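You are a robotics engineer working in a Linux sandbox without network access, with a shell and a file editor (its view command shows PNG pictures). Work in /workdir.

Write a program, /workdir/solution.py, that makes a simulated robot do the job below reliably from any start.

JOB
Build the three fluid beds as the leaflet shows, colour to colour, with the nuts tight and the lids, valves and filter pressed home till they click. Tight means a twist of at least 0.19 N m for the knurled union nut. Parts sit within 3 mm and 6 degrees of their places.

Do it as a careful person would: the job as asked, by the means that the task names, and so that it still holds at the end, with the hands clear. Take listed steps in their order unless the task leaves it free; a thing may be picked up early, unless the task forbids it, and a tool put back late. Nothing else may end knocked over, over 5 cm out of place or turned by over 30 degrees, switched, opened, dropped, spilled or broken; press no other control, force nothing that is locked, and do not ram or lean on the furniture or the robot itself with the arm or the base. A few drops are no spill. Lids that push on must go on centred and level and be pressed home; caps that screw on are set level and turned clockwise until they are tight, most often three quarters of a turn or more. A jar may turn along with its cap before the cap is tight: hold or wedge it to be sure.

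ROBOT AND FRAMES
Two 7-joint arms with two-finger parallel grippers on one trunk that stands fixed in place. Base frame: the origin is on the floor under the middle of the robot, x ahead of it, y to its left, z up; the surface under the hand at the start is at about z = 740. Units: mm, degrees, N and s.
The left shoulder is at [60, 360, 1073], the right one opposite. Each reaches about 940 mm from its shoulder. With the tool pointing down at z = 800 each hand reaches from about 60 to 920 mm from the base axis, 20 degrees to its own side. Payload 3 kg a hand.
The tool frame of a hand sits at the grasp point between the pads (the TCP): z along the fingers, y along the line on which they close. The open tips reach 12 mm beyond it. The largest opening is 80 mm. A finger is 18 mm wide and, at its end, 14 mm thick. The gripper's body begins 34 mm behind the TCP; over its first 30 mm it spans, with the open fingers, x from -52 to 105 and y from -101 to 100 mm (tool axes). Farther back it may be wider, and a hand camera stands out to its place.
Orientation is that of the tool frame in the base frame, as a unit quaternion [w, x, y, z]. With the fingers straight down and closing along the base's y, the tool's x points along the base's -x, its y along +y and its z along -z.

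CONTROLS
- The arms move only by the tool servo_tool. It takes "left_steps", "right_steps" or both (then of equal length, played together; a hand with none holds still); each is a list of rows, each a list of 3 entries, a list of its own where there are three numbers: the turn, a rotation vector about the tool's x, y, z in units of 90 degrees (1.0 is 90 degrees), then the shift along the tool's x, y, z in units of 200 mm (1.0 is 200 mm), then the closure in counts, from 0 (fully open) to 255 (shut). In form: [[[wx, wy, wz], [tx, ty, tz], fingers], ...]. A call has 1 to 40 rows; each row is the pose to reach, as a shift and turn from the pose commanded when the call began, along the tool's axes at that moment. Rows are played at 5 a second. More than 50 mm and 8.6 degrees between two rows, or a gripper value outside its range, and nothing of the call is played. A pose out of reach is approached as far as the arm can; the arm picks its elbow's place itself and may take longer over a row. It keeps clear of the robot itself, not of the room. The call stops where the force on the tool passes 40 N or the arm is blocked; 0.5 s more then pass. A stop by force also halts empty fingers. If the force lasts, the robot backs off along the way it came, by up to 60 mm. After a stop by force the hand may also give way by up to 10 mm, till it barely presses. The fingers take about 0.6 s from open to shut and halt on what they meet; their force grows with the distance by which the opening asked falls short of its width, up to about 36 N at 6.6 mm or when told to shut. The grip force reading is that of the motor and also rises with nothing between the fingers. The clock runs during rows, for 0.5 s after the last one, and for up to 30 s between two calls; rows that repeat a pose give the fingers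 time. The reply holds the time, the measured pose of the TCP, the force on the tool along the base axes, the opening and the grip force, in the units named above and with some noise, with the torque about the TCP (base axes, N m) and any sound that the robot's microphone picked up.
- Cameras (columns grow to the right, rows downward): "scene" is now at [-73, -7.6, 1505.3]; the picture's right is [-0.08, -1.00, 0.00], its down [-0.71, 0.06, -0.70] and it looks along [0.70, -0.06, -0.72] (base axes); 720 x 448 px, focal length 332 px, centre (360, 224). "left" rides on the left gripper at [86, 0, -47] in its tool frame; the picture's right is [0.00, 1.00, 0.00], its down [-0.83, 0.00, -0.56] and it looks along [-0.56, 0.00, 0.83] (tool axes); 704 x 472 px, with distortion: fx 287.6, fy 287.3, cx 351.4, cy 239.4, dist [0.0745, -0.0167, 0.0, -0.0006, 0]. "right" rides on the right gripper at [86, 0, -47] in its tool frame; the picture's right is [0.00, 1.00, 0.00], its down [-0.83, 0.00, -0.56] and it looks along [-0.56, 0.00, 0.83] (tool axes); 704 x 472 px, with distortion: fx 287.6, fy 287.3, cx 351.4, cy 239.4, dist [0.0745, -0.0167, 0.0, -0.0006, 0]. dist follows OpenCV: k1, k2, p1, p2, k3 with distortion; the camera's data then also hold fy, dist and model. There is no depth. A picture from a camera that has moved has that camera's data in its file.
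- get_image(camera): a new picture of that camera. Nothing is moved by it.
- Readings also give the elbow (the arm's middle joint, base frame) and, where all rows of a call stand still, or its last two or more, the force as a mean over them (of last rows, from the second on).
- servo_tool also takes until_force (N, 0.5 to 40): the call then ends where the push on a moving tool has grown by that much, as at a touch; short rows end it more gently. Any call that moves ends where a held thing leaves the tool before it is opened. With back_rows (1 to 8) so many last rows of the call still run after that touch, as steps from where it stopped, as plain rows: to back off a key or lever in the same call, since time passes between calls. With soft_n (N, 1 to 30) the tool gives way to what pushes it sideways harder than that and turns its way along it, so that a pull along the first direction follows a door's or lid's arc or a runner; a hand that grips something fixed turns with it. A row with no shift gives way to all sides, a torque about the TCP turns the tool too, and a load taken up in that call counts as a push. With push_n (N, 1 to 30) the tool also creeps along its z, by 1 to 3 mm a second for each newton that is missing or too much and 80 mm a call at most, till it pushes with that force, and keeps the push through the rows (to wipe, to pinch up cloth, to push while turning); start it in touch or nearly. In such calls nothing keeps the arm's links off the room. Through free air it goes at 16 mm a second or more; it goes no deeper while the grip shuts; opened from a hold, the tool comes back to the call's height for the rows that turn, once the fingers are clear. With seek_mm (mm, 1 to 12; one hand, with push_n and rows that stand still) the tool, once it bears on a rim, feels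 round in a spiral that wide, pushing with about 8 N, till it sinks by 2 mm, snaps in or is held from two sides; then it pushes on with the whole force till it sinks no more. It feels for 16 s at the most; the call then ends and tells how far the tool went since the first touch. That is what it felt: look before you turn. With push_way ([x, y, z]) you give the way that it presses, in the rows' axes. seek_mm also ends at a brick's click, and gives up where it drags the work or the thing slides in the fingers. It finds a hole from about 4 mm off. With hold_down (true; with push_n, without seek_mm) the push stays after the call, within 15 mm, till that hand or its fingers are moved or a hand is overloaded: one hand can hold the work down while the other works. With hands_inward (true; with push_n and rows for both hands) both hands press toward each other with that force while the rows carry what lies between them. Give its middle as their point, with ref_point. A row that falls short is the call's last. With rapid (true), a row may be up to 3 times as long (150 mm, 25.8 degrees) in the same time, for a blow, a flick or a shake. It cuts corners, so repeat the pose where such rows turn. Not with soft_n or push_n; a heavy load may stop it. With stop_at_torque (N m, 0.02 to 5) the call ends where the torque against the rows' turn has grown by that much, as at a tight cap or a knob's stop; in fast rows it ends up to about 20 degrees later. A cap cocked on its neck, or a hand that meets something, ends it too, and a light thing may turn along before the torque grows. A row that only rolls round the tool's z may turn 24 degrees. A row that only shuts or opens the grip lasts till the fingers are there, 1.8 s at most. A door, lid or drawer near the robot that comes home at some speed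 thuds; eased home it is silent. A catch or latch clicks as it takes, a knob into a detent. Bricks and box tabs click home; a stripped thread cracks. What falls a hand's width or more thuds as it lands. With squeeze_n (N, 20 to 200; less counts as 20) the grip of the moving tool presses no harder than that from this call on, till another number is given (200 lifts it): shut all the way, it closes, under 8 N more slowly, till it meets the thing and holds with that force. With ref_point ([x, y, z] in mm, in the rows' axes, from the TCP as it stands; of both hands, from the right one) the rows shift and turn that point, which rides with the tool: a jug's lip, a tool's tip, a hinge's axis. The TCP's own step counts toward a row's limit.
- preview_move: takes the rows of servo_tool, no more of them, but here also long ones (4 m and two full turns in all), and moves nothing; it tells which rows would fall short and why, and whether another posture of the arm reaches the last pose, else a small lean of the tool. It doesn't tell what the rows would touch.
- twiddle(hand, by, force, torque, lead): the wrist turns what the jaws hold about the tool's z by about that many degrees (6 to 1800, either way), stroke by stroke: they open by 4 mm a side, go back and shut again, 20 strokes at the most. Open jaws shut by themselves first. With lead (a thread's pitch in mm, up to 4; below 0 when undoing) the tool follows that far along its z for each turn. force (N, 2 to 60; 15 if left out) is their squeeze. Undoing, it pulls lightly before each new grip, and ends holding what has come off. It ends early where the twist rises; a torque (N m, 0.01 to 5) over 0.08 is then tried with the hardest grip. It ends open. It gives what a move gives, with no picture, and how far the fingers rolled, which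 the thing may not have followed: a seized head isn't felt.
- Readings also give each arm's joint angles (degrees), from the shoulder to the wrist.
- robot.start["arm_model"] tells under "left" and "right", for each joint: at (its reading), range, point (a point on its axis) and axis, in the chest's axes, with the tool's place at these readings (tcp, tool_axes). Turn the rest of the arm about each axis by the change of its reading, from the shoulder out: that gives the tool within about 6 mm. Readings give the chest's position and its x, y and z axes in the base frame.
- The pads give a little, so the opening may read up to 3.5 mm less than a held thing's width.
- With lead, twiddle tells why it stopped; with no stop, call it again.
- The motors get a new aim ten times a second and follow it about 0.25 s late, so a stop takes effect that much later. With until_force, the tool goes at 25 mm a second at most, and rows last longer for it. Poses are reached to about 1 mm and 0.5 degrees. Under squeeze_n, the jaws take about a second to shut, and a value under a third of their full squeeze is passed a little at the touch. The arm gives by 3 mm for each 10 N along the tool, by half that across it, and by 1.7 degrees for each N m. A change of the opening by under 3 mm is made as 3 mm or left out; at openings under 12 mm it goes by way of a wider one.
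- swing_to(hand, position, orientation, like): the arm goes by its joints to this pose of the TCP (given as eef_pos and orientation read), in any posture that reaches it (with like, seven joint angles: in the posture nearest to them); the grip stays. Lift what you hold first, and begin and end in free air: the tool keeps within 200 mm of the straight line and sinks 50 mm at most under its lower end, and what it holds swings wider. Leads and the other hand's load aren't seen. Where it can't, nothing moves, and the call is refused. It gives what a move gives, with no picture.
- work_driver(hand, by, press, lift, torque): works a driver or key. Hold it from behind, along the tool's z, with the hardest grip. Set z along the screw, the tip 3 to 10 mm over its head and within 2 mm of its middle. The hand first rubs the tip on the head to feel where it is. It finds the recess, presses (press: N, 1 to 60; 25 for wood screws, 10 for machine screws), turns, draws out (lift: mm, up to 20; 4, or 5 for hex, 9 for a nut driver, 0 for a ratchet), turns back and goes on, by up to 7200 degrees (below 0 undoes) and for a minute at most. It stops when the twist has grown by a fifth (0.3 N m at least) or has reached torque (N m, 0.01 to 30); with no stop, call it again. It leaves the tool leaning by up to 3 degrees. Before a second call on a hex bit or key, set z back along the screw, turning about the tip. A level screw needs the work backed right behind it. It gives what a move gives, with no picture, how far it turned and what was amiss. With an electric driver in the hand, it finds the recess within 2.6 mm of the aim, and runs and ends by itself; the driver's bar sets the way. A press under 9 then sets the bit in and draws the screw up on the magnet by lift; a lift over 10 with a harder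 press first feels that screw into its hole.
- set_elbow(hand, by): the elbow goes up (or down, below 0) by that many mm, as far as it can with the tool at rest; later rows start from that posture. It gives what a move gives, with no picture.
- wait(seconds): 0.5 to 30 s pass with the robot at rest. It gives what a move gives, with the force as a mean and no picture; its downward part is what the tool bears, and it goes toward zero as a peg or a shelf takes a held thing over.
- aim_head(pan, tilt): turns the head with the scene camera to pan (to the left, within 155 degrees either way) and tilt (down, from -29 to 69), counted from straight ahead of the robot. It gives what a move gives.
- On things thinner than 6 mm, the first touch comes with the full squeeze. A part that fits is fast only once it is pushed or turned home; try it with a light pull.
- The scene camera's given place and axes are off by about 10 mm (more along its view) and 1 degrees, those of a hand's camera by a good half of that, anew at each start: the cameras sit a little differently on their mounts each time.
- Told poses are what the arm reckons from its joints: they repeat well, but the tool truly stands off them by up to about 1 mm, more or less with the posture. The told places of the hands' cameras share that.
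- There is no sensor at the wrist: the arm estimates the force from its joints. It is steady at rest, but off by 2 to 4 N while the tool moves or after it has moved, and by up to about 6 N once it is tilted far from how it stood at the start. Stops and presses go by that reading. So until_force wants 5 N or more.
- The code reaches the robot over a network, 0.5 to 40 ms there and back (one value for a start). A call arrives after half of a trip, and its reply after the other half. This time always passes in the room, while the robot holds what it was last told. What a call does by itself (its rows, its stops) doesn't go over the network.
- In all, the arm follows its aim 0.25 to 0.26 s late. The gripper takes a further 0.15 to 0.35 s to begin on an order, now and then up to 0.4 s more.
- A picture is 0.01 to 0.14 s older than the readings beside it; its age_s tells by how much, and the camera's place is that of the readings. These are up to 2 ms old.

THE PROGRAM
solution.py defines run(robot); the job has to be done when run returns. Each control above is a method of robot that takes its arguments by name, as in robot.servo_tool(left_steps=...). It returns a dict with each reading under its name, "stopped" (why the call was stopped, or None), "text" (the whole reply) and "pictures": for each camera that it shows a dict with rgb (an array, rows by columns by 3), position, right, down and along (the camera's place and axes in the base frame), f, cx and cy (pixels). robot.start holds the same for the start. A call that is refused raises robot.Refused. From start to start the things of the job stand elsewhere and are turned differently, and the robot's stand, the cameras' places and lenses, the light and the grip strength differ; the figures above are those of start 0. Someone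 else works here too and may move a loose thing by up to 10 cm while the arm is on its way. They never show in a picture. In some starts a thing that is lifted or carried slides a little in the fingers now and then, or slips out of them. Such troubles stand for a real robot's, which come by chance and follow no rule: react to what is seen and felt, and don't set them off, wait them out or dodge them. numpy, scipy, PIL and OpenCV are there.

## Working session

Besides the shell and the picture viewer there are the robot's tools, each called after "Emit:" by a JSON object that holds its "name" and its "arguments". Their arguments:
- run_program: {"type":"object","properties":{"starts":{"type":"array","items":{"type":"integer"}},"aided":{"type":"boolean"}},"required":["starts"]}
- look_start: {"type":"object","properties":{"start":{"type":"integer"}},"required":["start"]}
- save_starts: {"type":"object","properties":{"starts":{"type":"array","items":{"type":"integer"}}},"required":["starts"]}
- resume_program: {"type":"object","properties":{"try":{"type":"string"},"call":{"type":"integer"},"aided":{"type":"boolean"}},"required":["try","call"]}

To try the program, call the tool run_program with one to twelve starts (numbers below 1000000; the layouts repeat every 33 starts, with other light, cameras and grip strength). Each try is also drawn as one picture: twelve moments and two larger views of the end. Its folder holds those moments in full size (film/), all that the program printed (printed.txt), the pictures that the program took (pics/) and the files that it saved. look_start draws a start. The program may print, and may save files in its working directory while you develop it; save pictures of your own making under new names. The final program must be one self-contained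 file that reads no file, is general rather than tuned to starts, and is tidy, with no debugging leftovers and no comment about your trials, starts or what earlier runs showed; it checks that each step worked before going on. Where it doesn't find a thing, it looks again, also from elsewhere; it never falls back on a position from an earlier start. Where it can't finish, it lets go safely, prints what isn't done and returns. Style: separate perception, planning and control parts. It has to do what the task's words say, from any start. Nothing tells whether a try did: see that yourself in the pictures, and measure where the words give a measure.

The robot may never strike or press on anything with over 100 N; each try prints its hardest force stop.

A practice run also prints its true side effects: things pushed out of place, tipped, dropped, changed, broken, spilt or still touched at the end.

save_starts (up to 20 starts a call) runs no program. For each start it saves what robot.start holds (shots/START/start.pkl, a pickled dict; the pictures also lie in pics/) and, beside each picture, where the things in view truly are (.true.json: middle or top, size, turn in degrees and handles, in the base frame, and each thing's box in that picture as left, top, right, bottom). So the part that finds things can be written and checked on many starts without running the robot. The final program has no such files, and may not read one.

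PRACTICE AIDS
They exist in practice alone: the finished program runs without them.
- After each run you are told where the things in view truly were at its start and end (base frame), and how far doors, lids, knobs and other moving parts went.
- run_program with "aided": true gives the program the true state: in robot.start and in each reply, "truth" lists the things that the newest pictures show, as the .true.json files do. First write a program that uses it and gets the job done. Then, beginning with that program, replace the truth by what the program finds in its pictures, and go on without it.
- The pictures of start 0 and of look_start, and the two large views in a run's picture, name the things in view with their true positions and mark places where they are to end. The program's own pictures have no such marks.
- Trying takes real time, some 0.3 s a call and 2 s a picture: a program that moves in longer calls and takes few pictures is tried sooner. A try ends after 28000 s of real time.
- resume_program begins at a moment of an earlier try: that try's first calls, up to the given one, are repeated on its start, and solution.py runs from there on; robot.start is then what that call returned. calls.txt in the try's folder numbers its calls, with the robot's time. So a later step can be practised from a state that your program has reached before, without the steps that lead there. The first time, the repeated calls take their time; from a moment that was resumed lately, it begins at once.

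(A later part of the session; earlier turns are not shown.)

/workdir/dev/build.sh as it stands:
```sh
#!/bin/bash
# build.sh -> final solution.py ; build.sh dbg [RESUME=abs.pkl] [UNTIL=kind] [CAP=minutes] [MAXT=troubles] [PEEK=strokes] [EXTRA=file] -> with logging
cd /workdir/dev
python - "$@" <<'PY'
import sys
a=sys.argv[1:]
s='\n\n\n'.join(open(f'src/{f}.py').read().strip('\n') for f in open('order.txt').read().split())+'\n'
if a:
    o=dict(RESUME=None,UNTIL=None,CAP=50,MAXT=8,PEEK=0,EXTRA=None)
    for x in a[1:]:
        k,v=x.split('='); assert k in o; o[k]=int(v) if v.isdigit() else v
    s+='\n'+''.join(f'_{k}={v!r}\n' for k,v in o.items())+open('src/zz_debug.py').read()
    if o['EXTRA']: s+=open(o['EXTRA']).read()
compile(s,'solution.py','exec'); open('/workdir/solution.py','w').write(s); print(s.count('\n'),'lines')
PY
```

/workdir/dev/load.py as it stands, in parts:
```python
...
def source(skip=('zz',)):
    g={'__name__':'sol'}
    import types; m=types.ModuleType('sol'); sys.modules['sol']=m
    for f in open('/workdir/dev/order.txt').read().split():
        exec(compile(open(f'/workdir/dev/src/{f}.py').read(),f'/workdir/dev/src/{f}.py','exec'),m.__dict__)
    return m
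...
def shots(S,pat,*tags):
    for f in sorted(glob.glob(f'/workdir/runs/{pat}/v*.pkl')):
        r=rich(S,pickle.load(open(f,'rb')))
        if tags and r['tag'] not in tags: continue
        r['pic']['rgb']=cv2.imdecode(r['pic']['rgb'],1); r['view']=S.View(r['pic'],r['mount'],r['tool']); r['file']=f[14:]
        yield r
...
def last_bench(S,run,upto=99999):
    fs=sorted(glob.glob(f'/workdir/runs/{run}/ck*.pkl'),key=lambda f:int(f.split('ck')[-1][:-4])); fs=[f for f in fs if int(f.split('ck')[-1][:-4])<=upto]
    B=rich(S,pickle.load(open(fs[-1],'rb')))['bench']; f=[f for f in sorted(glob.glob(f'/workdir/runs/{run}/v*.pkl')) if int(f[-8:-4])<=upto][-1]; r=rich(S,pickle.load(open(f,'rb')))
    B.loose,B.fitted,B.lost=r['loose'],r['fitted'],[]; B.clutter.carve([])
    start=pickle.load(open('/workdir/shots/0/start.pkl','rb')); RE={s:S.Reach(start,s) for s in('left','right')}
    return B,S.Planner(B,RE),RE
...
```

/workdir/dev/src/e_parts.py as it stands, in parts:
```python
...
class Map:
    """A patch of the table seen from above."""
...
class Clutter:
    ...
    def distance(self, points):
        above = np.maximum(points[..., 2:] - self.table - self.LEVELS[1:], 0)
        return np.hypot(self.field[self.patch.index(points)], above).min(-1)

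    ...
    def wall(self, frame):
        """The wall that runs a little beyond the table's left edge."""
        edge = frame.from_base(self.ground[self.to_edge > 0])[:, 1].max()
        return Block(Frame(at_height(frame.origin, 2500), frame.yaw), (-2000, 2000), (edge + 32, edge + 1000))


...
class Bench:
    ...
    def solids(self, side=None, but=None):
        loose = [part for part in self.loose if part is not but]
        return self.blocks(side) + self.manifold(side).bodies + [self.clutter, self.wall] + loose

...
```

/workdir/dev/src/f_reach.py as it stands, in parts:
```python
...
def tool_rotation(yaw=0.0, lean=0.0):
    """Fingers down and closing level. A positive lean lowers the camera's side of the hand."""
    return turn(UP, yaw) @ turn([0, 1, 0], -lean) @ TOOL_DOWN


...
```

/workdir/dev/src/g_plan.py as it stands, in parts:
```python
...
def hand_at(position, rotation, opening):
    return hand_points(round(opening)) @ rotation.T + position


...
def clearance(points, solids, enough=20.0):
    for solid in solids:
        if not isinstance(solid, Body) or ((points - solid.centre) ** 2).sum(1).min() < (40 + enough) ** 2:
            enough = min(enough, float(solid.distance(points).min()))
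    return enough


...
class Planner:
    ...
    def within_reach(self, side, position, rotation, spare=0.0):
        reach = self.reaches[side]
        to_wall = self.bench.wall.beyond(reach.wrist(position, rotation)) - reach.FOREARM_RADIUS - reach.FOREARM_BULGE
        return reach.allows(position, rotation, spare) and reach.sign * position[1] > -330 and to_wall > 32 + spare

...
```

```bash
cd /workdir; sed -n 290,323p dev/src/g_plan.py; cat dev/load.py; cat dev/src/f_reach.py; sed -n 1,60p dev/t_rest.py
```

```text
                    cost = (drawback + 0.05 * abs(lean) + 0.01 * abs(reach.roll(position, yaw) + 20)
                            + 0.1 * max(reach.stretch(position, rotation) - 690, 0)
                            - 0.7 * free - 0.3 * gap - 0.004 * reach.sign * position[1])
                    found.append(Grasp(side, position, rotation, width, span + 2 * gap, held, cost))
        return found

    def fitting_yaw(self, held, seat, side):
        """The yaw at which a hand can bring a held part into its seat, or None."""
        frame = self.bench.frames[side]
        solids = self.solids_round(side, frame.to_base(seat.centre))
        for room, yaw in product((8, 3), (0, -20, 20, -45, 45, -70, -90)):
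            yaw = frame.yaw + self.reaches[side].sign * yaw
            position, rotation = fitting_pose(held, seat, frame, yaw)
            if (clearance(hand_at(position, rotation, 2 * held.radius + 12), solids) > room
                    and self.comfortable(side, position, rotation)):
                return yaw
        return None

    def fitting_grasp(self, part, seat, sides, like=None, spare=0.0):
        """A grasp from which the part can go straight into its seat, or None."""
        lean = 0.0 if part.tilt < 20 else RAISING_LEAN
        if lean and part.kind not in STATIONS:
            return None
        grasps = [grasp for side in sides for grasp in self.grasps(part, side, [lean], spare, drawbacks=0.5)]
        for grasp in by_cost(grasps, like):
            if (lean_for(grasp.held, 90)[1] < 1
                    and self.comfortable(grasp.side, grasp.position, grasp.rotation, spare + 6 * (like is None))
                    and self.fitting_yaw(grasp.held, seat, grasp.side) is not None):
                return grasp
        return None

    def moving_grasp(self, part, sides, like=None, spare=0.0, righting=False):
        """Any grasp from which the part can be put down again, or None."""
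        for elevation in resting_elevations(part)[:1 if righting else None]:
import pickle, glob, sys, time, numpy as np, cv2
np.set_printoptions(precision=2,suppress=True,linewidth=170)
def source(skip=('zz',)):
    g={'__name__':'sol'}
    import types; m=types.ModuleType('sol'); sys.modules['sol']=m
    for f in open('/workdir/dev/order.txt').read().split():
        exec(compile(open(f'/workdir/dev/src/{f}.py').read(),f'/workdir/dev/src/{f}.py','exec'),m.__dict__)
    return m
def rec(n):
    return pickle.load(open(glob.glob(f'/workdir/runs/01[2-4]_start{n}/rec.pkl')[0],'rb'))
def views(S,R):
    cal={r['side']:r for r in R if r['tag']=='calib'}
    V=[S.View(r['pic'],cal[r['side']]['mount'],r['tool']) for r in R if r['tag'] in('cal','survey')]
    fr=S.Frame((cal['left']['frame'][0]+cal['right']['frame'][0])/2,(cal['left']['frame'][1]+cal['right']['frame'][1])/2)
    T={}
    for r in R:
        for t in r.get('truth') or []: T[(t['name'],tuple(np.round(np.array(t['centre'])/4)))]=t
    return V,fr,list(T.values())
def crop(S,v,bodies,at=None,half=45,out=300,screens=()):
    at=bodies[0].centre if at is None else at
    c=v.project(at); r=half*288/np.linalg.norm(at-v.place)*1.1; k=out/2/r
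    A=np.array([[k,0,out/2-k*c[0]],[0,k,out/2-k*c[1]]]); im=cv2.warpAffine(v.rgb,A,(out,out),flags=cv2.INTER_CUBIC)
    for b in bodies:
        P=b.outline(v.place,3)[0]; P=P[S.unhidden(v,P,list(screens))] if screens else P
        for p in v.project(P)@A[:,:2].T+A[:,2]: cv2.circle(im,(int(round(p[0])),int(round(p[1]))),0,(0,255,255),-1)
    return im[::-1,::-1]
def sheet(ims,cols):
    ims=list(ims)+[ims[0]*0]*(-len(ims)%cols)
    cv2.imwrite('/tmp/m.png',np.vstack([np.hstack(ims[i:i+cols]) for i in range(0,len(ims),cols)])[...,::-1])
def rich(S,x,memo=None):
    memo={} if memo is None else memo
    if isinstance(x,dict) and '__c' in x:
        if id(x) not in memo: o=memo[id(x)]=object.__new__(getattr(S,x['__c'])); o.__dict__.update({k:rich(S,v,memo) for k,v in x.items() if k!='__c'})
        return memo[id(x)]
    if isinstance(x,dict): return {k:rich(S,v,memo) for k,v in x.items()}
    if isinstance(x,list): return [rich(S,v,memo) for v in x]
    return x
def shots(S,pat,*tags):
    for f in sorted(glob.glob(f'/workdir/runs/{pat}/v*.pkl')):
        r=rich(S,pickle.load(open(f,'rb')))
        if tags and r['tag'] not in tags: continue
        r['pic']['rgb']=cv2.imdecode(r['pic']['rgb'],1); r['view']=S.View(r['pic'],r['mount'],r['tool']); r['file']=f[14:]
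        yield r
NAME={'disc':'porous disc','ring':'sealing ring','tube':'powder tube','nut':'knurled union nut','lid':'dust lid','valve':'needle valve','filter':'air filter'}
def true_of(r,b):
    c=[t for t in r['truth'] if t['name']==NAME[b.kind]]
    return min(c,key=lambda t:np.linalg.norm(b.centre-t['centre'])) if c else None
def first_bench(S,run):
    """Bench from a run's first recorded pictures after the survey (or rebuilt from its survey)."""
    fs=sorted(glob.glob(f'/workdir/runs/{run}/ck*.pkl'),key=lambda f:int(f.split('ck')[-1][:-4]))
    B=rich(S,pickle.load(open(fs[0],'rb')))['bench']; r=next(shots(S,run,'take'))
    B.loose,B.fitted,B.lost=r["loose"],[],[]; B.clutter.carve([]); B.wall=B.clutter.wall(B.manifold().frame); return B
def last_bench(S,run,upto=99999):
    fs=sorted(glob.glob(f'/workdir/runs/{run}/ck*.pkl'),key=lambda f:int(f.split('ck')[-1][:-4])); fs=[f for f in fs if int(f.split('ck')[-1][:-4])<=upto]
    B=rich(S,pickle.load(open(fs[-1],'rb')))['bench']; f=[f for f in sorted(glob.glob(f'/workdir/runs/{run}/v*.pkl')) if int(f[-8:-4])<=upto][-1]; r=rich(S,pickle.load(open(f,'rb')))
    B.loose,B.fitted,B.lost=r['loose'],r['fitted'],[]; B.clutter.carve([])
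    start=pickle.load(open('/workdir/shots/0/start.pkl','rb')); RE={s:S.Reach(start,s) for s in('left','right')}
    return B,S.Planner(B,RE),RE
def survey_of(S,run):
    R=list(shots(S,run,'survey')); st=rich(S,pickle.load(open(sorted(glob.glob(f'/workdir/runs/{run}/ck*.pkl'))[0],'rb')))
    for r in R: r['view'].remount(st['arms'][r['side']]['mount'])
    T={(t['name'],tuple(np.round(np.array(t['centre'])/6))):t for r in R for t in r['truth'] if t['name'] in NAME.values()}
    return [r['view'] for r in R],st['bench'],list(T.values())
# ======================================================================================
# Planning: reach
# ======================================================================================

TOOL_DOWN = np.diag([-1.0, 1.0, -1.0])


def tool_rotation(yaw=0.0, lean=0.0):
    """Fingers down and closing level. A positive lean lowers the camera's side of the hand."""
    return turn(UP, yaw) @ turn([0, 1, 0], -lean) @ TOOL_DOWN


def tool_yaw(rotation):
    return heading(rotation[:, 1]) - 90.0


class Reach:
    """One arm's kinematics."""

    WRIST_BEHIND, WRIST_ASIDE = 207.0, 88.0
    FOREARM_RADIUS, FOREARM_BULGE = 65.0, 78.0
    STRETCH = (300.0, 718.0)
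    ROLL = (-200.0, 80.0)

    def __init__(self, start, side):
        model, chest = start["arm_model"][side], np.array(start["chest position"], float)
        self.sign = 1.0 if side == "left" else -1.0
        self.rest = np.array(model["at"], float)
        self.low, self.high = np.array(model["range"], float).T
        self.points, self.axes = np.array(model["point"]) + chest, unit(model["axis"])
        self.tcp, self.tool = np.array(model["tcp"]) + chest, np.array(model["tool_axes"]).T
        self.shoulder = self.points[0]

    def roll(self, position, yaw):
        """About the last joint's angle at this yaw."""
        return wrap(self.sign * (yaw - heading(position - self.shoulder)) + 45.0) - 45.0

    def yaw(self, position, roll):
        return heading(position - self.shoulder) + self.sign * roll

    def unwound_yaw(self, position, rotation):
        """The yaw, counted so that a steady change of it never passes the last joint's stop."""
        return self.yaw(position, self.roll(position, tool_yaw(rotation)))

    def wrist(self, position, rotation):
        """About where the forearm ends."""
        along = rotation[:, 2]
        arm = position - self.WRIST_BEHIND * along - self.shoulder
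        return self.shoulder + arm - self.WRIST_ASIDE * unit(arm - along * (arm @ along))

    def stretch(self, position, rotation):
        return float(np.linalg.norm(self.wrist(position, rotation) - self.shoulder))

    def allows(self, position, rotation, spare=0.0):
        """Whether a pose is in easy reach. Beyond that, the arm has more leeway in folding than in stretching."""
        least, most = self.STRETCH[0] + min(spare, 6 * spare), self.STRETCH[1] - max(spare, spare / 5)
        return (least < self.stretch(position, rotation) < most
                and self.ROLL[0] + spare / 2 < self.roll(position, tool_yaw(rotation)) < self.ROLL[1] - spare / 2)

    def between(self, start, end, pace, spin):
        """Poses from `start` on to `end`, at most `pace` mm and `spin` degrees apart."""
        (p0, r0), (p1, r1) = start, end
        yaw0, yaw1 = self.unwound_yaw(p0, r0), self.unwound_yaw(p1, r1)
        lean0 = turn(UP, -yaw0) @ r0
        change = Rotation.from_matrix(turn(UP, -yaw1) @ r1 @ lean0.T).as_rotvec()
        angle = np.hypot(yaw1 - yaw0, np.degrees(np.linalg.norm(change)))
        count = max(1, int(np.ceil(max(np.linalg.norm(p1 - p0) / pace, angle / spin))))
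        return [(p0 + (p1 - p0) * s,
                 turn(UP, yaw0 + (yaw1 - yaw0) * s) @ Rotation.from_rotvec(change * s).as_matrix() @ lean0)
                for s in np.arange(1, count + 1) / count]

    def through(self, stops, pace, spin):
        """Poses from the first stop on through all the others."""
        return [pose for leg in zip(stops, stops[1:]) for pose in self.between(*leg, pace, spin)]

    def forward(self, joints):
        steps = Rotation.from_rotvec(self.axes * np.radians(joints - self.rest)[:, None]).as_matrix()
        rotation, shift = np.eye(3), np.zeros(3)
        points, axes = np.zeros((7, 3)), np.zeros((7, 3))
        for i in range(7):
            points[i], axes[i] = rotation @ self.points[i] + shift, rotation @ self.axes[i]
            rotation = rotation @ steps[i]
            shift = points[i] - rotation @ self.points[i]
        return rotation @ self.tcp + shift, rotation @ self.tool, points, axes

    def _step(self, joints, position, rotation):
        """The least motion of the joints toward a pose, the Jacobian, and how far off the pose is."""
        tcp, tool, points, axes = self.forward(joints)
        error = np.r_[position - tcp, 200 * Rotation.from_matrix(rotation @ tool.T).as_rotvec()]
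        jacobian = np.vstack([np.cross(axes, tcp - points).T, 200 * axes.T])
        step = np.degrees(jacobian.T @ np.linalg.solve(jacobian @ jacobian.T + 100 * np.eye(6), error))
        return step, jacobian, np.linalg.norm(error)

    def track(self, joints, poses):
        """The joints' angles while the arm follows these poses."""
        angles = []
        for pose in poses:
            joints = joints + self._step(joints, *pose)[0]
            angles.append(joints)
        return np.array(angles)

    def forearm(self, joints):
        """Points along the middle of the forearm, which bulges to its inner side."""
        _, _, points, axes = self.forward(joints)
        along, aside, _ = grid_points([0, 0.1, 0.25, 0.5, 1], [0, 0.5, 1], [0]).T[..., None]
        return points[5] + along * (points[3] - points[5]) - aside * self.sign * self.FOREARM_BULGE * axes[5]

    def margin(self, joints):
        """How far the joints are from the nearest stop."""
        return np.minimum(joints - self.low, self.high - joints).min(-1)

    def has_drifted(self, joints):
        """Whether the elbow or the wrist has strayed far from the best posture."""
        position, rotation, points, _ = self.forward(joints)
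        best = self.posture(position, rotation)[0]
        return np.linalg.norm(points[3] - self.forward(best)[2][3]) > 90 or abs(joints[4] - best[4]) > 60

    def posture(self, position, rotation):
        """Joint angles for a pose, elbow high and far from the stops, and the least margin left."""
        joints = np.array([-self.sign * heading(position - self.shoulder), 30, 0, 100, 0, 45,
                           self.roll(position, tool_yaw(rotation))])
        for remaining in range(70, 0, -1):
            step, jacobian, error = self._step(joints, position, rotation)
            if remaining > 5:
                wish = 30 * (np.exp((self.low - joints) / 20) - np.exp((joints - self.high) / 20))
                wish[[2, 4]] -= 0.1 * joints[[2, 4]]
                free = np.linalg.svd(jacobian)[2][-1]
                step += free * np.clip(free @ wish, -6, 6)
            joints += step * min(1.0, 15 / max(np.abs(step).max(), 1e-9))
        return joints, (self.margin(joints) if error < 2 else -90.0)


from load import *
S=source(); B,P,RE=last_bench(S,'042_start135',460)
r=[r for r in shots(S,'042_start135','take') if r['n']==452][0]; B.loose=[b for b in B.loose if S.flat_distance(b.centre,r['subject'].centre)>5]
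for kind,col in(('nut',''),('lid','green')):
  for tilt in (47,):
    held=S.Body(kind,np.array([-4.4,0,7.3] if kind=="nut" else [-6,0,8.7]),np.array([-np.sin(np.radians(tilt)),0,np.cos(np.radians(tilt))]),col)
    t=time.time(); pose=P.resting_place(held,'left'); b=held.carried(*pose); print(kind,tilt,b.centre,'tilt',round(b.tilt),'gap',round(b.foot-B.manifold('left').table,1),'%.1fs'%(time.time()-t))
```

```bash
cd /workdir; sed -n 1,300p dev/src/i_job.py
```

```text
# ======================================================================================
# The job
# ======================================================================================

# Views of the manifold for a camera's calibration: yaw, lean, distance.
CALIBRATION_VIEWS = [(0, -20, 260), (35, -15, 200), (0, 15, 210), (-45, -15, 190), (-95, 0, 230), (-135, 0, 230)]
# Where each camera looks to cover its half of the table, in the manifold's frame.
SURVEY_SPOTS = {"left": [(-170, 60), (30, 60), (170, 60), (170, 310), (10, 310), (-170, 310)],
                "right": [(-170, -160), (30, -160), (170, -160), (170, -400), (10, -400), (-170, -400)]}
# Views of one place from three sides: yaw, lean.
ROUND_VIEWS = [(0, -20), (-70, 12), (35, 12)]
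SNAP_KINDS, SNAP_FORCE = ("lid", "valve", "filter"), 32.0
# Pressing doesn't right these parts when they lean in their seats: they are taken out and fitted anew.
TALL_KINDS = ("tube", "valve", "filter")
# The opening at which the fingertips bear on a part's top.
TAMP_OPENING = {"disc": 10, "ring": 10, "tube": 22, "nut": 45, "lid": 10, "valve": 0, "filter": 0}
# The torque that ends a stroke on a nut, and over how many strokes its noisy reading is averaged.
TORQUE_LIMIT, TIGHT_STROKES = 0.5, 8
ATTEMPTS, TOUCHES = 12, 24


def is_tight(running, seated):
    """Whether the torque of the strokes on a nut that is down stands clearly above that of its free run."""
    idle = np.clip(np.median(running or [0]), 0.1, 0.3)
    return len(seated) >= TIGHT_STROKES and np.mean(seated[-TIGHT_STROKES:]) > idle + 0.55 * (TORQUE_LIMIT - idle)


class Job:
    def __init__(self, robot):
        self.robot = robot
        self.arms = {side: Arm(robot, side) for side in ("left", "right")}
        self.arm = None
        self.held = None
        self.bench = self.planner = None
        self.tight = []

    # ---------------------------------------------------------------- getting about

    @staticmethod
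    def draw_back(arm, roll=0.0):
        """Takes a hand up and away from the work, and puts its elbow back in place."""
        high = at_height(arm.aim, max(arm.aim[2], CLEAR_HEIGHT))
        free = np.clip(high, [460, -380, 0], [600, 380, READY_HEIGHT])
        arm.follow([(high, arm.aim_rotation)], pace=25.0)
        arm.follow([(free, arm.aim_rotation)])
        arm.take_posture(free, tool_rotation(arm.reach.yaw(free, roll)))

    def park(self, arm):
        self.draw_back(arm)
        home = np.array([400.0, 390.0 * arm.reach.sign, PARKED_HEIGHT])
        arm.take_posture(home, TOOL_DOWN)
        if np.linalg.norm(arm.position - home) > 20:
            arm.follow([(home, TOOL_DOWN)])

    def use(self, side):
        if self.arm and self.arm.side != side:
            self.park(self.arm)
        self.arm = self.arms[side]
        if self.arm.position[2] > READY_HEIGHT + 100 or self.arm.reach.has_drifted(self.arm.joints):
            self.draw_back(self.arm)
        return self.arm

    def go(self, position, rotation):
        """Takes the hand to a pose, if need be by way of a better posture."""
        arm = self.arm

        def route():
            return self.planner.route(arm.side, arm.joints, arm.pose, (position, rotation), arm.width, self.held)

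        try:
            if not (waypoints := route()):
                self.draw_back(arm, arm.reach.roll(position, tool_yaw(rotation)))
                waypoints = route()
            if not waypoints:
                raise Trouble(f"there is no free way for the {arm.side} hand")
            arm.travel(waypoints, pace=40.0, rest=1)
        except Trouble as trouble:
            self.check_hold()
            if "left the tool" not in str(trouble):
                self.planner.shun(arm.side, position, rotation)
                self.draw_back(arm)
            raise

    def look_down(self, side, target, distance=190.0, yaw=0.0, lean=-20.0):
        self.use(side)
        self.go(*self.planner.overlook(side, target, distance, yaw, lean))
        self.arm.jaws(80)
        return self.arm.look()

    # ---------------------------------------------------------------- finding things

    def survey(self):
        for arm in self.arms.values():
            self.park(arm)
        rough = self.find_manifold()
        frames, views = {}, []
        for side in ("right", "left"):
            frames[side], close_views = self.calibrate_hand(self.use(side), rough)
            views += close_views
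            for x, y in SURVEY_SPOTS[side]:
                views.append(self.look_from_high(frames[side].to_base([x, y, -PLATE_HEIGHT]), 300, 0, -20))
        seats = plan_seats(collar_colours(close_views, frames["left"]))
        self.bench = Bench(frames, seats, views)
        self.planner = Planner(self.bench, {side: arm.reach for side, arm in self.arms.items()})
        self.find_missing()

    def find_manifold(self):
        for pan, tilt in ((0, 47), (-20, 42), (20, 52)):
            self.robot.aim_head(pan=pan, tilt=tilt)
            frame = spot_manifold(View(self.robot.get_image(camera="scene")["pictures"]["scene"]))
            if frame:
                return frame
        raise Trouble("the manifold is not to be seen")

    def look_from_high(self, target, distance, yaw, lean):
        poses = [view_pose(target, distance, yaw, lean + more) for more in range(0, 55, 5)]
        self.arm.follow([next((pose for pose in poses if self.arm.reach.allows(*pose, 14)), poses[-1])], rest=2)
        return self.arm.look()

    def calibrate_hand(self, arm, frame):
        views, holes = [], []
        for spin in (0, -15, 15):
            for yaw, lean, distance in CALIBRATION_VIEWS:
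                view = self.look_from_high(frame.to_base([-35, -20, 0]), distance,
                                           frame.yaw + arm.reach.sign * (yaw + spin), lean)
                pixels = find_holes(view, frame, *((30, 2) if views else (60, 8)))
                if pixels is not None:
                    frame = frame if views else frame_from_holes(view, pixels, frame.origin[2])
                    views, holes = views + [view], holes + [pixels]
            if len(views) >= 4:
                fitted, mount, quality = calibrate(views, holes, frame)
                if quality > 0.65:
                    arm.mount = mount
                    return fitted, views
                views, holes = [], []
        raise Trouble(f"the {arm.side} camera can't make out the manifold")

    def find_missing(self):
        """Looks for parts that aren't accounted for: where they were lost, then all over the table."""
        bench = self.bench
        for part in bench.lost[::-1]:
            self.find_in_seats(part)
            if part.name in bench.missing() and (views := self.look_round(part.centre)):
                bench.search(views, self.arm.side, propped=True)
        for (shift, yaw), side in product(((-40, -50), (20, -140)), sorted(self.arms, key=self.arm.side.__ne__)):
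            self.comb(side, [bench.frames[side].to_base([x + shift, y, 0]) for x, y in SURVEY_SPOTS[side]], yaw)
        bench.lost.clear()
        if bench.missing():
            raise Trouble("can't find: " + ", ".join(f"{colour} {kind}".strip() for kind, colour in bench.missing()))

    def glance(self, side, place, yaw, lean):
        """A list with one view of a place on the table, which is empty if the hand doesn't get there."""
        with suppress(Trouble):
            return [self.look_down(side, at_height(place, TABLE_Z), 260, yaw * self.arms[side].reach.sign, lean)]
        return []

    def look_round(self, place):
        """Views of a place from several sides, by the hand in use unless it lies far over on the other's side."""
        side = self.arm.side if abs(place[1]) < 200 else "left" if place[1] > 0 else "right"
        return [view for yaw, lean in ROUND_VIEWS for view in self.glance(side, place, yaw, lean)]

    def comb(self, side, places, yaw):
        """Looks at one place after the other for as long as a part is missing."""
        bench, views = self.bench, []
        for place in places:
            if bench.missing():
                views += self.glance(side, place, yaw, -10)
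                if len(views) > 1:
                    bench.search(views[-4:], side)
        if views:
            bench.search(views, side, propped=True)

    def find_in_seats(self, part):
        """Takes a lost part as fitted if it has fallen into a seat of its own."""
        bench = self.bench
        for seat in bench.open_seats():
            place = bench.frames[self.arm.side].to_base(seat.centre)
            if seat.name == part.name and seat.name in bench.missing() and flat_distance(place, part.centre) < 70:
                with suppress(Trouble):
                    self.check(seat)

    # ---------------------------------------------------------------- picking and putting down

    def take(self, part, plan):
        """Picks a part up. `plan(sides)` gives the grasp, anew after each closer look."""
        grasp = plan(self.arms)
        arm, lean = self.use(grasp.side), 5 if part.kind == "tube" else -20
        views = [self.look_down(arm.side, part.centre, 190, tool_yaw(grasp.rotation), lean)]
        self.bench.clutter.carve(views)
        for closer in (True, False):
            before = replace(part)
            self.bench.measure(part, views, arm.side)
            moved, better = part.centre - before.centre, plan([arm.side], grasp.rotation)
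            if not better and (np.linalg.norm(moved) > 2 or angle_between(part.axis, before.axis) > 5):
                raise Trouble(f"the {part} can't be taken as planned")
            grasp = better or replace(grasp, position=grasp.position + moved)
            arm.jaws(grasp.opening)
            if closer or not np.allclose(grasp.rotation, arm.rotation, atol=0.1):
                self.go(at_height(grasp.position, max(part.top + 32, grasp.position[2] + 45)), grasp.rotation)
            if closer:
                views.append(arm.look())
        self.grip(part, grasp)

    def grip(self, part, grasp):
        arm = self.arm
        arm.settle(at_height(grasp.position, arm.position[2]), grasp.rotation, (0.7, 0.7, 2))
        if not arm.descend(grasp.position[2]):
            arm.shift(30 * UP)
            self.planner.shun(arm.side, grasp.position, grasp.rotation)
            raise Trouble(f"the fingers met something beside the {part}")
        arm.relax()
        arm.settle(at_height(grasp.position, max(arm.position[2] - 0.5, grasp.position[2])), grasp.rotation, 0.5)
        arm.shut(200 if part.kind in SNAP_KINDS else 24)
        held, width = centred(part.held_by(*arm.pose)), arm.width
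        if width < max(grasp.width / 2, 3) or not arm.lift(30):
            self.bench.lose(part)
            self.let_go(part.top, grasp.opening)
            raise Trouble(f"the fingers missed the {part}")
        self.bench.loose.remove(part)
        self.held, arm.clicked = held, False
        if abs(width - grasp.width + 1) > 4.5:
            raise Trouble(f"the {part} is not held as planned")

    def check_hold(self):
        """Notes the place at which a part has left the fingers, if it has."""
        if self.held:
            self.arm.follow([(self.arm.aim, self.arm.aim_rotation)], rest=4)
            if not self.arm.holding:
                self.bench.lose(self.held.carried(*self.arm.pose))
                self.held = None

    def look_at_held(self):
        """Brings the held part's pose in the fingers up to date; gives the view."""
        self.arm.shift(0 * UP, rest=1)
        if not self.arm.holding:
            raise Trouble(f"the {self.held} is not in the fingers")
        view = self.arm.look()
        self.held, slid = find_held(view, self.held, self.arm.pose)
        if slid:
            raise Trouble(f"the {self.held} has slid in the fingers")
        return view

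    def put_down(self):
        arm = self.arm
        position, rotation = self.planner.resting_place(self.held, arm.side)
        self.go(position + (SLIDE_ROOM + 5) * UP, rotation)
        arm.descend(position[2] + 0.3, pace=3.0)
        arm.relax()
        self.bench.loose.append(self.held.carried(*arm.pose).resting_on(self.bench.manifold(arm.side).table))
        self.let_go(self.bench.loose[-1].top)

    def let_go(self, top, opening=0.0):
        arm = self.arm
        arm.jaws(opening or arm.width + 10)
        self.held = None
        arm.shift(max(top + 22 - arm.position[2], 15) * UP, pace=12.0)

    def is_free(self, part):
        return not self.planner.is_burdened(part) and self.planner.moving_grasp(part, self.arms)

    def move(self, part):
        self.take(part, partial(self.planner.moving_grasp, part))
        self.put_down()

    def set_aside(self, part):
        """Moves a part to where it is easy to take, or else a part that is in its way."""
        tangle = []
        while part and part not in tangle:
            if not self.is_free(part) and (views := self.look_round(part.centre)):
                self.bench.clutter.carve(views)
                self.bench.measure(part, views, self.arm.side)
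            if self.is_free(part):
                return self.move(part)
            tangle.append(part)
            part = self.planner.blocker(part)
        return self.untangle(tangle)

    def untangle(self, parts):
        """Draws one of these parts out from under the others, or else pushes one along."""
        for part in parts:
            if self.planner.moving_grasp(part, self.arms):
                return self.move(part)
        for part in parts[::-1]:
            if shove := self.planner.shove(part):
                return self.push(part, *shove)
        raise Trouble(f"no hand can get at the {parts[0]}")

    def push(self, part, side, position, rotation, way):
        arm = self.use(side)
        arm.jaws(FORK_OPENING)
        self.go(position + 30 * UP, rotation)
        arm.settle(position + 30 * UP, rotation, (0.7, 0.7, 2))
        if arm.descend(position[2], pace=3.0):
            arm.follow([(arm.aim + way, rotation)], pace=5.0, until_force=12)
        else:
            self.planner.shun(side, position, rotation)
        part.centre = part.centre + at_height(arm.position - position, 0)
        self.bench.lose(part)
        arm.shift(40 * UP - 2 * unit(way), pace=12.0)
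        raise Trouble(f"the {part} had to be pushed along")
```

```bash
cd /workdir/dev; cat > t_far.py <<'E'
from load import *
S=source(); B,P,RE=last_bench(S,'043_start7',400)
part=[b for b in B.loose if b.kind=='ring' and b.centre[0]>900][0]; print(part.centre)
print('wall',B.wall.__dict__ if hasattr(B.wall,'__dict__') else B.wall)
r=[r for r in shots(S,'043_start7','look_round')][-3:]
cv2.imwrite('/tmp/a.png',np.hstack([x['pic']['rgb'][::-1,::-1,::-1] for x in r[:2]]))
sol=B.solids('left',but=part)
# height map of the obstacles
g=S.Map(np.array([760,60,0.]),np.array([1060,420,0.]),10.0).points
H=np.zeros(g.shape[:2])
for z in range(745,1100,10):
    d=np.min([s.distance((g+z*S.UP).reshape(-1,3)) for s in sol],0).reshape(H.shape); H[d<1]=z-740
np.set_printoptions(linewidth=250)
print(g[0,0],g[-1,-1]); 
for row,gg in zip(H[::-1],g[::-1]): print(int(gg[0,0]),' '.join('%3d'%v if v else '  .' for v in row[::-1]))
reach=RE['left']
import itertools
for lean in (0,10,20,30,42,50,60,-15,-30,-47,-60):
    ok=[]
    for yaw in range(0,360,15):
        R=S.tool_rotation(yaw,lean); p=part.centre+10*S.UP
        if P.within_reach('left',p,R): ok.append((yaw,round(S.clearance(S.hand_at(p,R,19)[-len(S.HAND_BODY):],sol))))
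    print(lean,ok)
E
python t_far.py; sed -n 1,60p src/c_body.py | head -5; grep -n "class Clutter" -A75 src/e_parts.py
```

```text
[941.05 222.05 744.53]
wall {'frame': Frame(origin=array([ 627.36,  -15.51, 2500.  ]), yaw=0.13370629719468952), 'x': (-2000, 2000), 'y': (np.float64(576.4932447097979), np.float64(1544.4932447097979))}
[760.  60.   0.] [1050.  410.    0.]
1050   .   .   .   .   .   .   .   .   .   .   .   .   .   .   .   .   .   .   .   .   .   .   .   .   .   .   .   .   .   .   .   .   .   .   .   .
1040   .   .   .   .   .   .   .   .   .   .   .   .   .   .   .   .   .   .   .   .   .   .   .   .   .   .   .   .   .   .   .   .   .   .   .   .
1030   .   .   .   .   .   .   .   .   .   .   .   .   .   .   .   .   .   .   .   .   .   .   .   .   .   .   .   .   .   .   .   .   .   .   .   .
1020   .   .   .   .   .   .   .   .   .   .   .   .   .   .   .   .   .   .   .   .   .   .   .   .   .   .   .   .   .   .   .   .   .   .   .   .
1010   .   .   .   .   .   .   .   .   .   .   .   .   .   .   .   .   .   .   .   .   .   .   .   .   .   .   .   .   .   .   .   .   .   .   .   .
1000   .   .   .   .   .   .   .   .   .   .   .   .   .   .   .   .   .   .   .   .   .   .   .   .   .   .   .   .   .   .   .   .   .   .   .   .
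990   .   .   .   .   .   .   .   .   .   .   .   .   .   .   .   .   .   .   .   .   .   .   .   .   .   .   .   .   .   .   .   .   .   .   .   .
980   .   .   .   .   .   .   .   .   .   .   .   .   .   .   .   .   .   .   .   .   .   .   .   .  55 285 285 285 285 285 285 285 285 285 285 285
970   .   .   .   .   .   .   .   .   .   .   .   .   .   .   .   .   .   .   .   .   .   .   .   .  55 285 285 285 285 285 285 285 285 285 285 285
960   .   .   .   .   .   .   .   .   .   .   .   .   .   .   .   .   .   .   .   .   .   .   .   . 285 285 285 285 285 285 285 285 285 285 285 285
950   .   .   .   .   .   .   .   .   .   .   .   .   .   .   .   .   .   .   .   .   .   .   .   . 285 285 285 285 285 285 285 285 285 285 285 285
940   .   .   .   .   .   .   .   .   .   .   .   .   .   .   .   .   .   .   .   .   .   .   .   . 285 285 285 285 285 285 285 285 285 285 285 285
930   .   .   .   .   .   .   .   .   .   .   .   .   .   .   .   .   .   .   .   .   .   .   .   . 285 285 285 285 285 285 285 285 285 285 285 285
920   .   .   .   .   .   .   .   .   .   .   .   .   .   .   .   .   .   .   .   .   .   .   .   . 285 285 285 285 285 285 285 285 285 285 285 285
910   .   .   .   .   .   .   .   .   .   .   .   .   .   .   .   .   .   .   .   .   .   .   .   . 285 285 285 285 285 285 285 285 285 285 285 285
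900   .   .   .   .   .   .   .   .   .   .   .   .   .   .   .   .   .   .   .   .   .   .   .   . 285 285 285 285 285 285 285 285 285 285 285 285
890   .   .   .   .   .   .   .   .   .   .   .   .   .   .   .   .   .   .   .   .   .   .   .   . 285 285 285 285 285 285 285 285 285 285 285 285
880   .   .   .   .   .   .   .   .   .   .   .   .   .   .   .   .   .   .   .   .   .   .   .   . 285 285 285 285 285 285 285 285 285 285 285 285
870   .   .   .   .   .   .   .   .   .   .   .   .   .   .   .   .   .   .   .   .   .   .   .   .  95 285 285 285 285 285 285 285 285 285 285 285
860   .   .   .   .   .   .   .   .   .   .   .   .   .   .   .   .   .   .   .   .   .   .   .   .  65  95 285 285 285 285 285 285 285 285 285 285
850   .   .   .   .   .   .   .   .   .   .   .   .   .   .   .   .   .   .   .   .   .   .   .   .  55  65  85  85  85  85 285 285 285 285 285 285
840   .   .   .   .   .   .   .   .   .   .   .   .   .   .   .   .   .   .   .   .   .   .   .   .  45  55  85  85  45  45  45  45  45  45  45  45
830   .   .   .   .   .   .   .   .   .   .   .   .   .   .   .   .   .   .   .   .   .   .   .   .   .   .   .   .   .   .   .   .   .   .   .   .
820   .   .   .   .   .   .   .   .   .   .   .   .   .   .   .   .   .   .   .   .   .   .   .   .   .   .   .   .   .   .   .   .   .   .   .   .
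810   .   .   .   .   .   .   .   .   .   .   .   .   .   .   .   .   .   .   .   .   .   .   .   .   .   .   .   .   .   .   .   .   .   .   .   .
800   .   .   .   .   .   .   .   .   .   .   .   .   .   .   .   .   .   .   .   .   .   .   .   .   .   .   .   .   .   .   .   .   .   .   .   .
790   .   .   .   .   .   .   .   .   .   .   .   .   .   .   .   .   .   .   .   .   .   .   .   .   .   .   .   .   .   .   .   .   .   .   .   .
780   .   .   .   .   .   .   .   .   .   .   .   .   .   .   .   .   .   .   .   .   .   .   .   .   .   .   .   .   .   .   .   .   .   .   .   .
770   .   .   .   .   .   .   .   .   .   .   .   .   .   .   .   .   .   .   .   .   .   .   .   .   .   .   .   .   .   .   .   .   .   .   .   .
760   .   .   .   .   .   .   .   .   .   .   .   .   .   .   .   .   .   .   .   .   .   .   .   .   .   .   .   .   .   .   .   .   .   .   .   .
0 []
10 []
20 []
30 []
42 []
50 []
60 []
-15 []
-30 []
-47 []
-60 []
@dataclass(eq=False)
class Body:
    """A part and its pose."""
    kind: str
    centre: np.ndarray
280:class Clutter:
281-    """All else on the table, such as the leaflet: the space through which no view sees bare wood."""
282-
283-    CELL, LEVELS = 4.0, np.arange(0.0, 290.0, 12.0)
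284-
285-    def __init__(self, views, low, high, table, known):
286-        self.patch, self.table = Map(low, high, self.CELL), table
287-        self.ground = self.patch.points + table * UP
288-        free = self._empty(views, self.ground).astype(np.uint8)
289-        top = cv2.fillConvexPoly(np.zeros_like(free), cv2.convexHull(cv2.findNonZero(free)), 1)
290-        self.to_edge = distance_transform_edt(np.pad(top, 1))[1:-1, 1:-1] * self.CELL
291-        unknown = np.min([solid.distance(self.ground) for solid in known], 0) > 8
292-        self.heights = ((free == 0) & unknown & (self.to_edge > 40)) * self.LEVELS[-1]
293-        self.carve(views)
294-
295-    @staticmethod
296-    def _empty(views, points):
297-        for view in views:
298-            if "bare" not in view.cache:
299-                wood = cv2.erode((likeness(view, "wood") > 0.4) * view.clear, np.ones((7, 7)))
300-                view.cache["bare"] = cv2.dilate(wood, np.ones((5, 5))) > 0
301-        return np.any([view.lookup(view.cache["bare"], view.project(points)) & (points[..., 2] < view.place[2] - 40)
302-                       for view in views], 0)
303-
304-    def carve(self, views, parts=()):
305-        """Takes away what these views show to be empty, and what has turned out to be these parts."""
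306-        for part in parts:
307-            self.heights[part.distance(self.ground) < 8] = 0
308-        self.heights *= binary_opening(self.heights > 0, np.ones((2, 2)))
309-        for height in self.LEVELS[:-1]:
310-            taller = self.heights > height
311-            self.heights[taller] = np.where(self._empty(views, self.ground[taller] + height * UP),
312-                                            height, self.heights[taller])
313-        cells = [cv2.distanceTransform((self.heights < height).astype(np.uint8), cv2.DIST_L2, 5)
314-                 for height in self.LEVELS[1:]]
315-        self.field = np.clip(np.stack(cells, -1) - 1, 0, 100) * self.CELL
316-
317-    def distance(self, points):
318-        above = np.maximum(points[..., 2:] - self.table - self.LEVELS[1:], 0)
319-        return np.hypot(self.field[self.patch.index(points)], above).min(-1)
320-
321-    def rules_out(self, place):
322-        """Whether a place lies off the table or on something large, as the leaflet's pictures of the parts do."""
323-        covered = np.mean(self.heights[self.patch.index(circle(place, 45, 24)[0])] > 0)
324-        return covered > 0.6 or self.to_edge[self.patch.index(place)] < 10
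325-
326-    def wall(self, frame):
327-        """The wall that runs a little beyond the table's left edge."""
328-        edge = frame.from_base(self.ground[self.to_edge > 0])[:, 1].max()
329-        return Block(Frame(at_height(frame.origin, 2500), frame.yaw), (-2000, 2000), (edge + 32, edge + 1000))
330-
331-
332-class Finder:
333-    """Looks for loose parts in a few views, among the things that are known to be on the bench."""
334-
335-    def __init__(self, bench, views, side, known):
336-        self.bench, self.views, self.known = bench, views, list(known)
337-        self.manifold, self.floor_at = bench.manifold(side), partial(bench.floor_at, side=side)
338-
339-    def screens(self, place):
340-        return [self.manifold] + [part for part in self.known if flat_distance(part.centre, place) < 110]
341-
342-    def top_at(self, points):
343-        top = self.floor_at(points)
344-        for body in self.manifold.bodies + self.known:
345-            over = np.linalg.norm((points - body.centre)[..., :2], axis=-1) < body.radius - 3
346-            top = np.maximum(top, over * body.top)
347-        return top
348-
349-    def resting_heights(self, body, shifts, propped):
350-        """Heights at which a part may rest, for each shift of it."""
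351-        on_floor, on_end = self.floor_at(body.centre + shifts) + body.extent(-UP), body.tilt in (0, 180)
352-        if propped:
353-            points = body.rim_points() + shifts[:, None]
354-            on_top = body.centre[2] + (self.top_at(points) - points[..., 2]).max(1)
355-            return [on_top, np.maximum(on_top - 8, self.manifold.table + body.extent(-UP))] + [on_floor] * on_end
```

```bash
cd /workdir; dev/build.sh; python dev/lint.py; sed -n 300,540p dev/src/i_job.py
```

```text
2533 lines
long lines []
        raise Trouble(f"the {part} had to be pushed along")

    def fetch(self, seat):
        """Gets a part for this seat into a hand, held so that it can be fitted."""
        for _ in range(6):
            part = self.planner.next_for(seat)
            if (part.name == seat.name and not self.planner.is_burdened(part)
                    and self.planner.fitting_grasp(part, seat, self.arms)):
                return self.take(part, partial(self.planner.fitting_grasp, part, seat))
            self.set_aside(part)
        raise Trouble(f"the {seat} can't be got hold of in the right way")

    # ---------------------------------------------------------------- fitting

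    def line_up(self, seat):
        """Holds the part over its seat and measures both; gives the tool's last pose and the part's depth then."""
        arm, bench = self.arm, self.bench
        frame, mouth = bench.frames[arm.side], at_height(seat.centre, HEIGHTS[seat.kind][1])
        yaw = self.planner.fitting_yaw(self.held, seat, arm.side)
        if yaw is not None:
            self.go(*holding_pose(self.held, frame.to_base(mouth) + (SLIDE_ROOM + 1) * UP, yaw))
            view, screens = self.look_at_held(), [self.held.carried(*arm.pose)]
            bench.check_tubes(view, arm.side, screens)
            frame = refit_frame(view, frame, bench.fitted, screens, frame.to_base(seat.centre))
        if seat is not bench.open_seats()[0]:
            raise Trouble(f"the {bench.open_seats()[0]} has left its seat")
        if yaw is None or lean_for(self.held, 90)[1] > 2 or self.planner.fitting_yaw(self.held, seat, arm.side) is None:
            raise Trouble(f"the {seat} sits badly in the fingers")
        position, rotation = fitting_pose(self.held, seat, frame, yaw)
        return position, rotation, holding_pose(self.held, frame.to_base(mouth), yaw)[0][2] - position[2]

    def insert(self, seat):
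        """Lowers the held part into its seat; where it meets the rim instead, it is lifted and tried close by."""
        arm = self.arm
        position, rotation, depth = self.line_up(seat)
        above, misses = position + (depth + 3) * UP, []
        entered = position[2] + (depth - 1.3 if seat.kind in STATIONS else min(depth / 2, 6))
        arm.clicked = False
        while arm.position[2] > position[2] + min(depth / 2, 6) and not arm.clicked:
            if len(misses) == TOUCHES:
                raise Trouble(f"the {seat} doesn't go into its seat")
            if misses:
                above[2] = max(above[2], arm.position[2] + 2)
                arm.shift((above[2] - arm.aim[2]) * UP, pace=8.0)
            arm.settle(above + likeliest_offset(misses, tool_yaw(rotation)), rotation)
            arm.lower(position[2] - (0 if seat.kind in RELEASE_HEIGHT else 3), pace=4.0 if depth > 20 else 2.0)
            misses.append(arm.position - position)
            if seat.kind in SNAP_KINDS and arm.position[2] < entered:
                arm.press(SNAP_FORCE, position[2] - 4)
                entered = arm.position[2] - 1.3
        arm.relax()
        self.let_go(max(self.held.carried(*arm.pose).top, above[2] - 15))

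    def fit(self, seat):
        self.fetch(seat)
        self.insert(seat)
        self.check(seat)

    def inspect(self, body):
        """Looks at a fitted part, in doubt from several sides; gives it as seen and how far too high it stands."""
        bench, side, sightings = self.bench, self.arm.side, []
        frame, others = bench.frames[side], [other for other in bench.fitted if other is not body]
        place = frame.to_base(body.centre)
        for yaw in (-25, 25, 0):
            lean = 0 if body.kind in ("disc", "ring") else 18
            view = self.look_down(side, place, 150, yaw * self.arm.reach.sign, lean)
            manifold = Manifold(refit_frame(view, frame, bench.fitted, [], place), others)
            if seen := find_seated(view, body, manifold):
                sightings.append((manifold.frame.from_base(seen.centre), seen.axis))
                centre, axis = np.median(sightings, 0)
                if angle_between(unit(axis), UP) < 4 and abs(centre[2] - body.centre[2]) < 2:
                    break
        if not sightings:
            bench.unfit(body)
            raise Trouble(f"the {body} is not in its seat")
        return replace(body, centre=frame.to_base(centre), axis=unit(axis)), centre[2] - body.centre[2]

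    def check(self, seat):
        """Counts a seat as filled once its part sits right and, if it is a push fit, has been pressed home."""
        body = replace(seat, centre=seat.centre + NUT_TRAVEL * UP * (seat.kind == "nut"))
        self.bench.fitted.append(body)
        home, felt_home = self.bench.frames[self.arm.side].origin[2] + body.top, False
        for remaining in range(4, -1, -1):
            seen, rise = self.inspect(body)
            if abs(rise) < 2.8 and seen.tilt < 6 and (felt_home or self.arm.clicked or body.kind not in SNAP_KINDS):
                return
            if body.kind in TALL_KINDS and seen.tilt >= 6:
                break
            rise = self.tamp(seen, home)
            if abs(rise) < 2 and (felt_home or not remaining):
                return
            felt_home = abs(rise) < 2
            if rise < -2:
                break
        self.bench.unfit(body)
        if rise > -2:
            self.bench.loose.append(seen)
        raise Trouble(f"the {body} doesn't sit right")

    def tamp(self, part, home):
        """Presses on a part with the fingertips; tells how far above the height `home` they then feel its top."""
        arm, opening = self.arm, TAMP_OPENING[part.kind]
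        position, rotation = self.planner.tamping_pose(part, opening, arm.side)
        arm.jaws(opening)
        self.go(position + 15 * UP, rotation)
        arm.settle(position + 15 * UP, rotation)
        arm.clicked, end = False, position[2] + home - part.top
        arm.lower(end - 4, pace=1.5)
        arm.press(SNAP_FORCE if part.kind in SNAP_KINDS else 7, end - 3)
        felt = arm.position[2] - end
        arm.shift(35 * UP, pace=12.0)
        arm.jaws(60)
        return felt

    def tighten(self, nut):
        """Runs a nut down by counted strokes, goes on till it is felt to be tight, and looks whether it is down."""
        for _ in range(6):
            plan = self.planner.nut_strokes(nut)
            if plan.first - plan.last > 8:
                break
            self.set_aside(self.planner.nut_blocker(nut))
        self.use(plan.side)
        running, seated, home = [], [], HEIGHTS["nut"][0]
        last_rise = nut.centre[2] - home
        while not is_tight(running, seated) and len(seated) < 50 and len(running) < 200:
            self.work_nut(nut, plan, running, seated)
        nut.centre = at_height(nut.centre, home)
        rise = self.inspect(nut)[1]
        if not is_tight(running, seated) or (rise > 0.6 and not last_rise - 0.5 < rise < 2.5):
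            nut.centre = nut.centre + max(rise, 0) * UP
            raise Trouble("a nut is not yet down and tight")
        self.tight.append(nut)

    def work_nut(self, nut, plan, running, seated):
        """One spell of strokes, which ends before the nearly straight wrist has wound itself up."""
        arm, yaw = self.arm, plan.middle
        position, rotation = plan.pose(yaw)
        high = at_height(position, CLEAR_HEIGHT)
        arm.jaws(68)
        if np.linalg.norm(high - arm.position) > 10:
            self.go(high, tool_rotation(yaw, 25))
            arm.take_posture(high, rotation)
        arm.travel([(position + 60 * UP, rotation)], pace=25.0)
        try:
            if not arm.descend(position[2]):
                raise Trouble("the hand met something beside a nut")
            drift, roll = np.zeros(3), arm.joints[4]
            for _ in range(40):
                slack = nut.centre[2] - HEIGHTS["nut"][0]
                stroke = plan.next(0 if TORQUE_LIMIT in running[-2:] else 360 * slack / NUT_PITCH)
                first, last = stroke.first, stroke.last
                arm.jaws(66, then=stroke.arc(yaw, first, drift))
                error = stroke.pose(first)[0] - arm.position
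                if np.linalg.norm(error) > 2:
                    arm.shift(0.7 * error)
                drift += error if np.linalg.norm(error) > 2 else 0.3 * error
                arm.shut(stroke.squeeze)
                if arm.width < 2 * nut.radius - 7:
                    raise Trouble("the fingers get no proper hold of a nut")
                arc = stroke.arc(first, last, drift, sink=0.5 + NUT_PITCH * (first - last) / 360)
                (running if slack > 0.01 else seated).append(arm.twist(arc, plan.axis_point, TORQUE_LIMIT))
                yaw = first + wrap(tool_yaw(arm.rotation) - first)
                nut.centre = nut.centre - min(NUT_PITCH * (first - yaw) / 360, slack) * UP
                if is_tight(running, seated) or abs(arm.joints[4] - roll) > 28:
                    break
        finally:
            turned = wrap(tool_yaw(arm.rotation) - plan.middle)
            arm.jaws(68, then=plan.arc(plan.middle + turned, plan.middle) if abs(turned) > 2 else ())
            arm.follow([(high, rotation)], pace=20.0)
        arm.take_posture(high, rotation)

    def make_room(self):
        for _ in self.bench.seats:
            part = self.planner.hemmed_in()
            if part:
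                self.set_aside(part)

    # ---------------------------------------------------------------- the whole

    def empty_hand(self):
        self.check_hold()
        if self.held:
            self.put_down()

    def next_step(self):
        """Does the first of the leaflet's steps that is still to do, if there is one."""
        seats, nuts = self.bench.open_seats(), self.slack_nuts()
        if nuts and all(seat.kind in SNAP_KINDS for seat in seats):
            self.tighten(nuts[0])
        elif seats:
            if seats[0].kind == "tube" and all(body.kind != "tube" for body in self.bench.fitted):
                self.make_room()
            self.fit(seats[0])

    def persist(self):
        """Gets a step further; after a mishap it empties the hand, finds what was lost and tries again."""
        for remaining in range(ATTEMPTS - 1, -1, -1):
            try:
                self.empty_hand()
                self.find_missing()
                return self.next_step()
            except Trouble as trouble:
                if not remaining:
                    raise
                print(f"Trying again: {trouble}.")

    def build(self):
        self.survey()
        for _ in range(2 * len(self.bench.seats)):
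            self.persist()
            if not self.left_to_do():
                return
        raise Trouble("steps keep coming undone")

    def slack_nuts(self):
        return [body for body in self.bench.fitted if body.kind == "nut" and body not in self.tight]

    def left_to_do(self):
        if self.bench is None:
            return "everything"
        counts = Counter([f"fit {seat}" for seat in self.bench.open_seats()] + ["tighten nut"] * len(self.slack_nuts()))
        return ", ".join(f"{step} ({count})" for step, count in counts.items())

    def withdraw(self):
        """Puts down whatever is held and takes the hand away."""
        if self.arm:
            for _ in range(ATTEMPTS):
                with suppress(Trouble):
                    self.empty_hand()
            with suppress(Trouble):
                self.park(self.arm)


def run(robot):
    job = Job(robot)
    try:
        job.build()
        print("The three fluid beds are built.")
    except Trouble as trouble:
        print(f"Stopped: {trouble}. Not done: {job.left_to_do()}.")
    job.withdraw()
```

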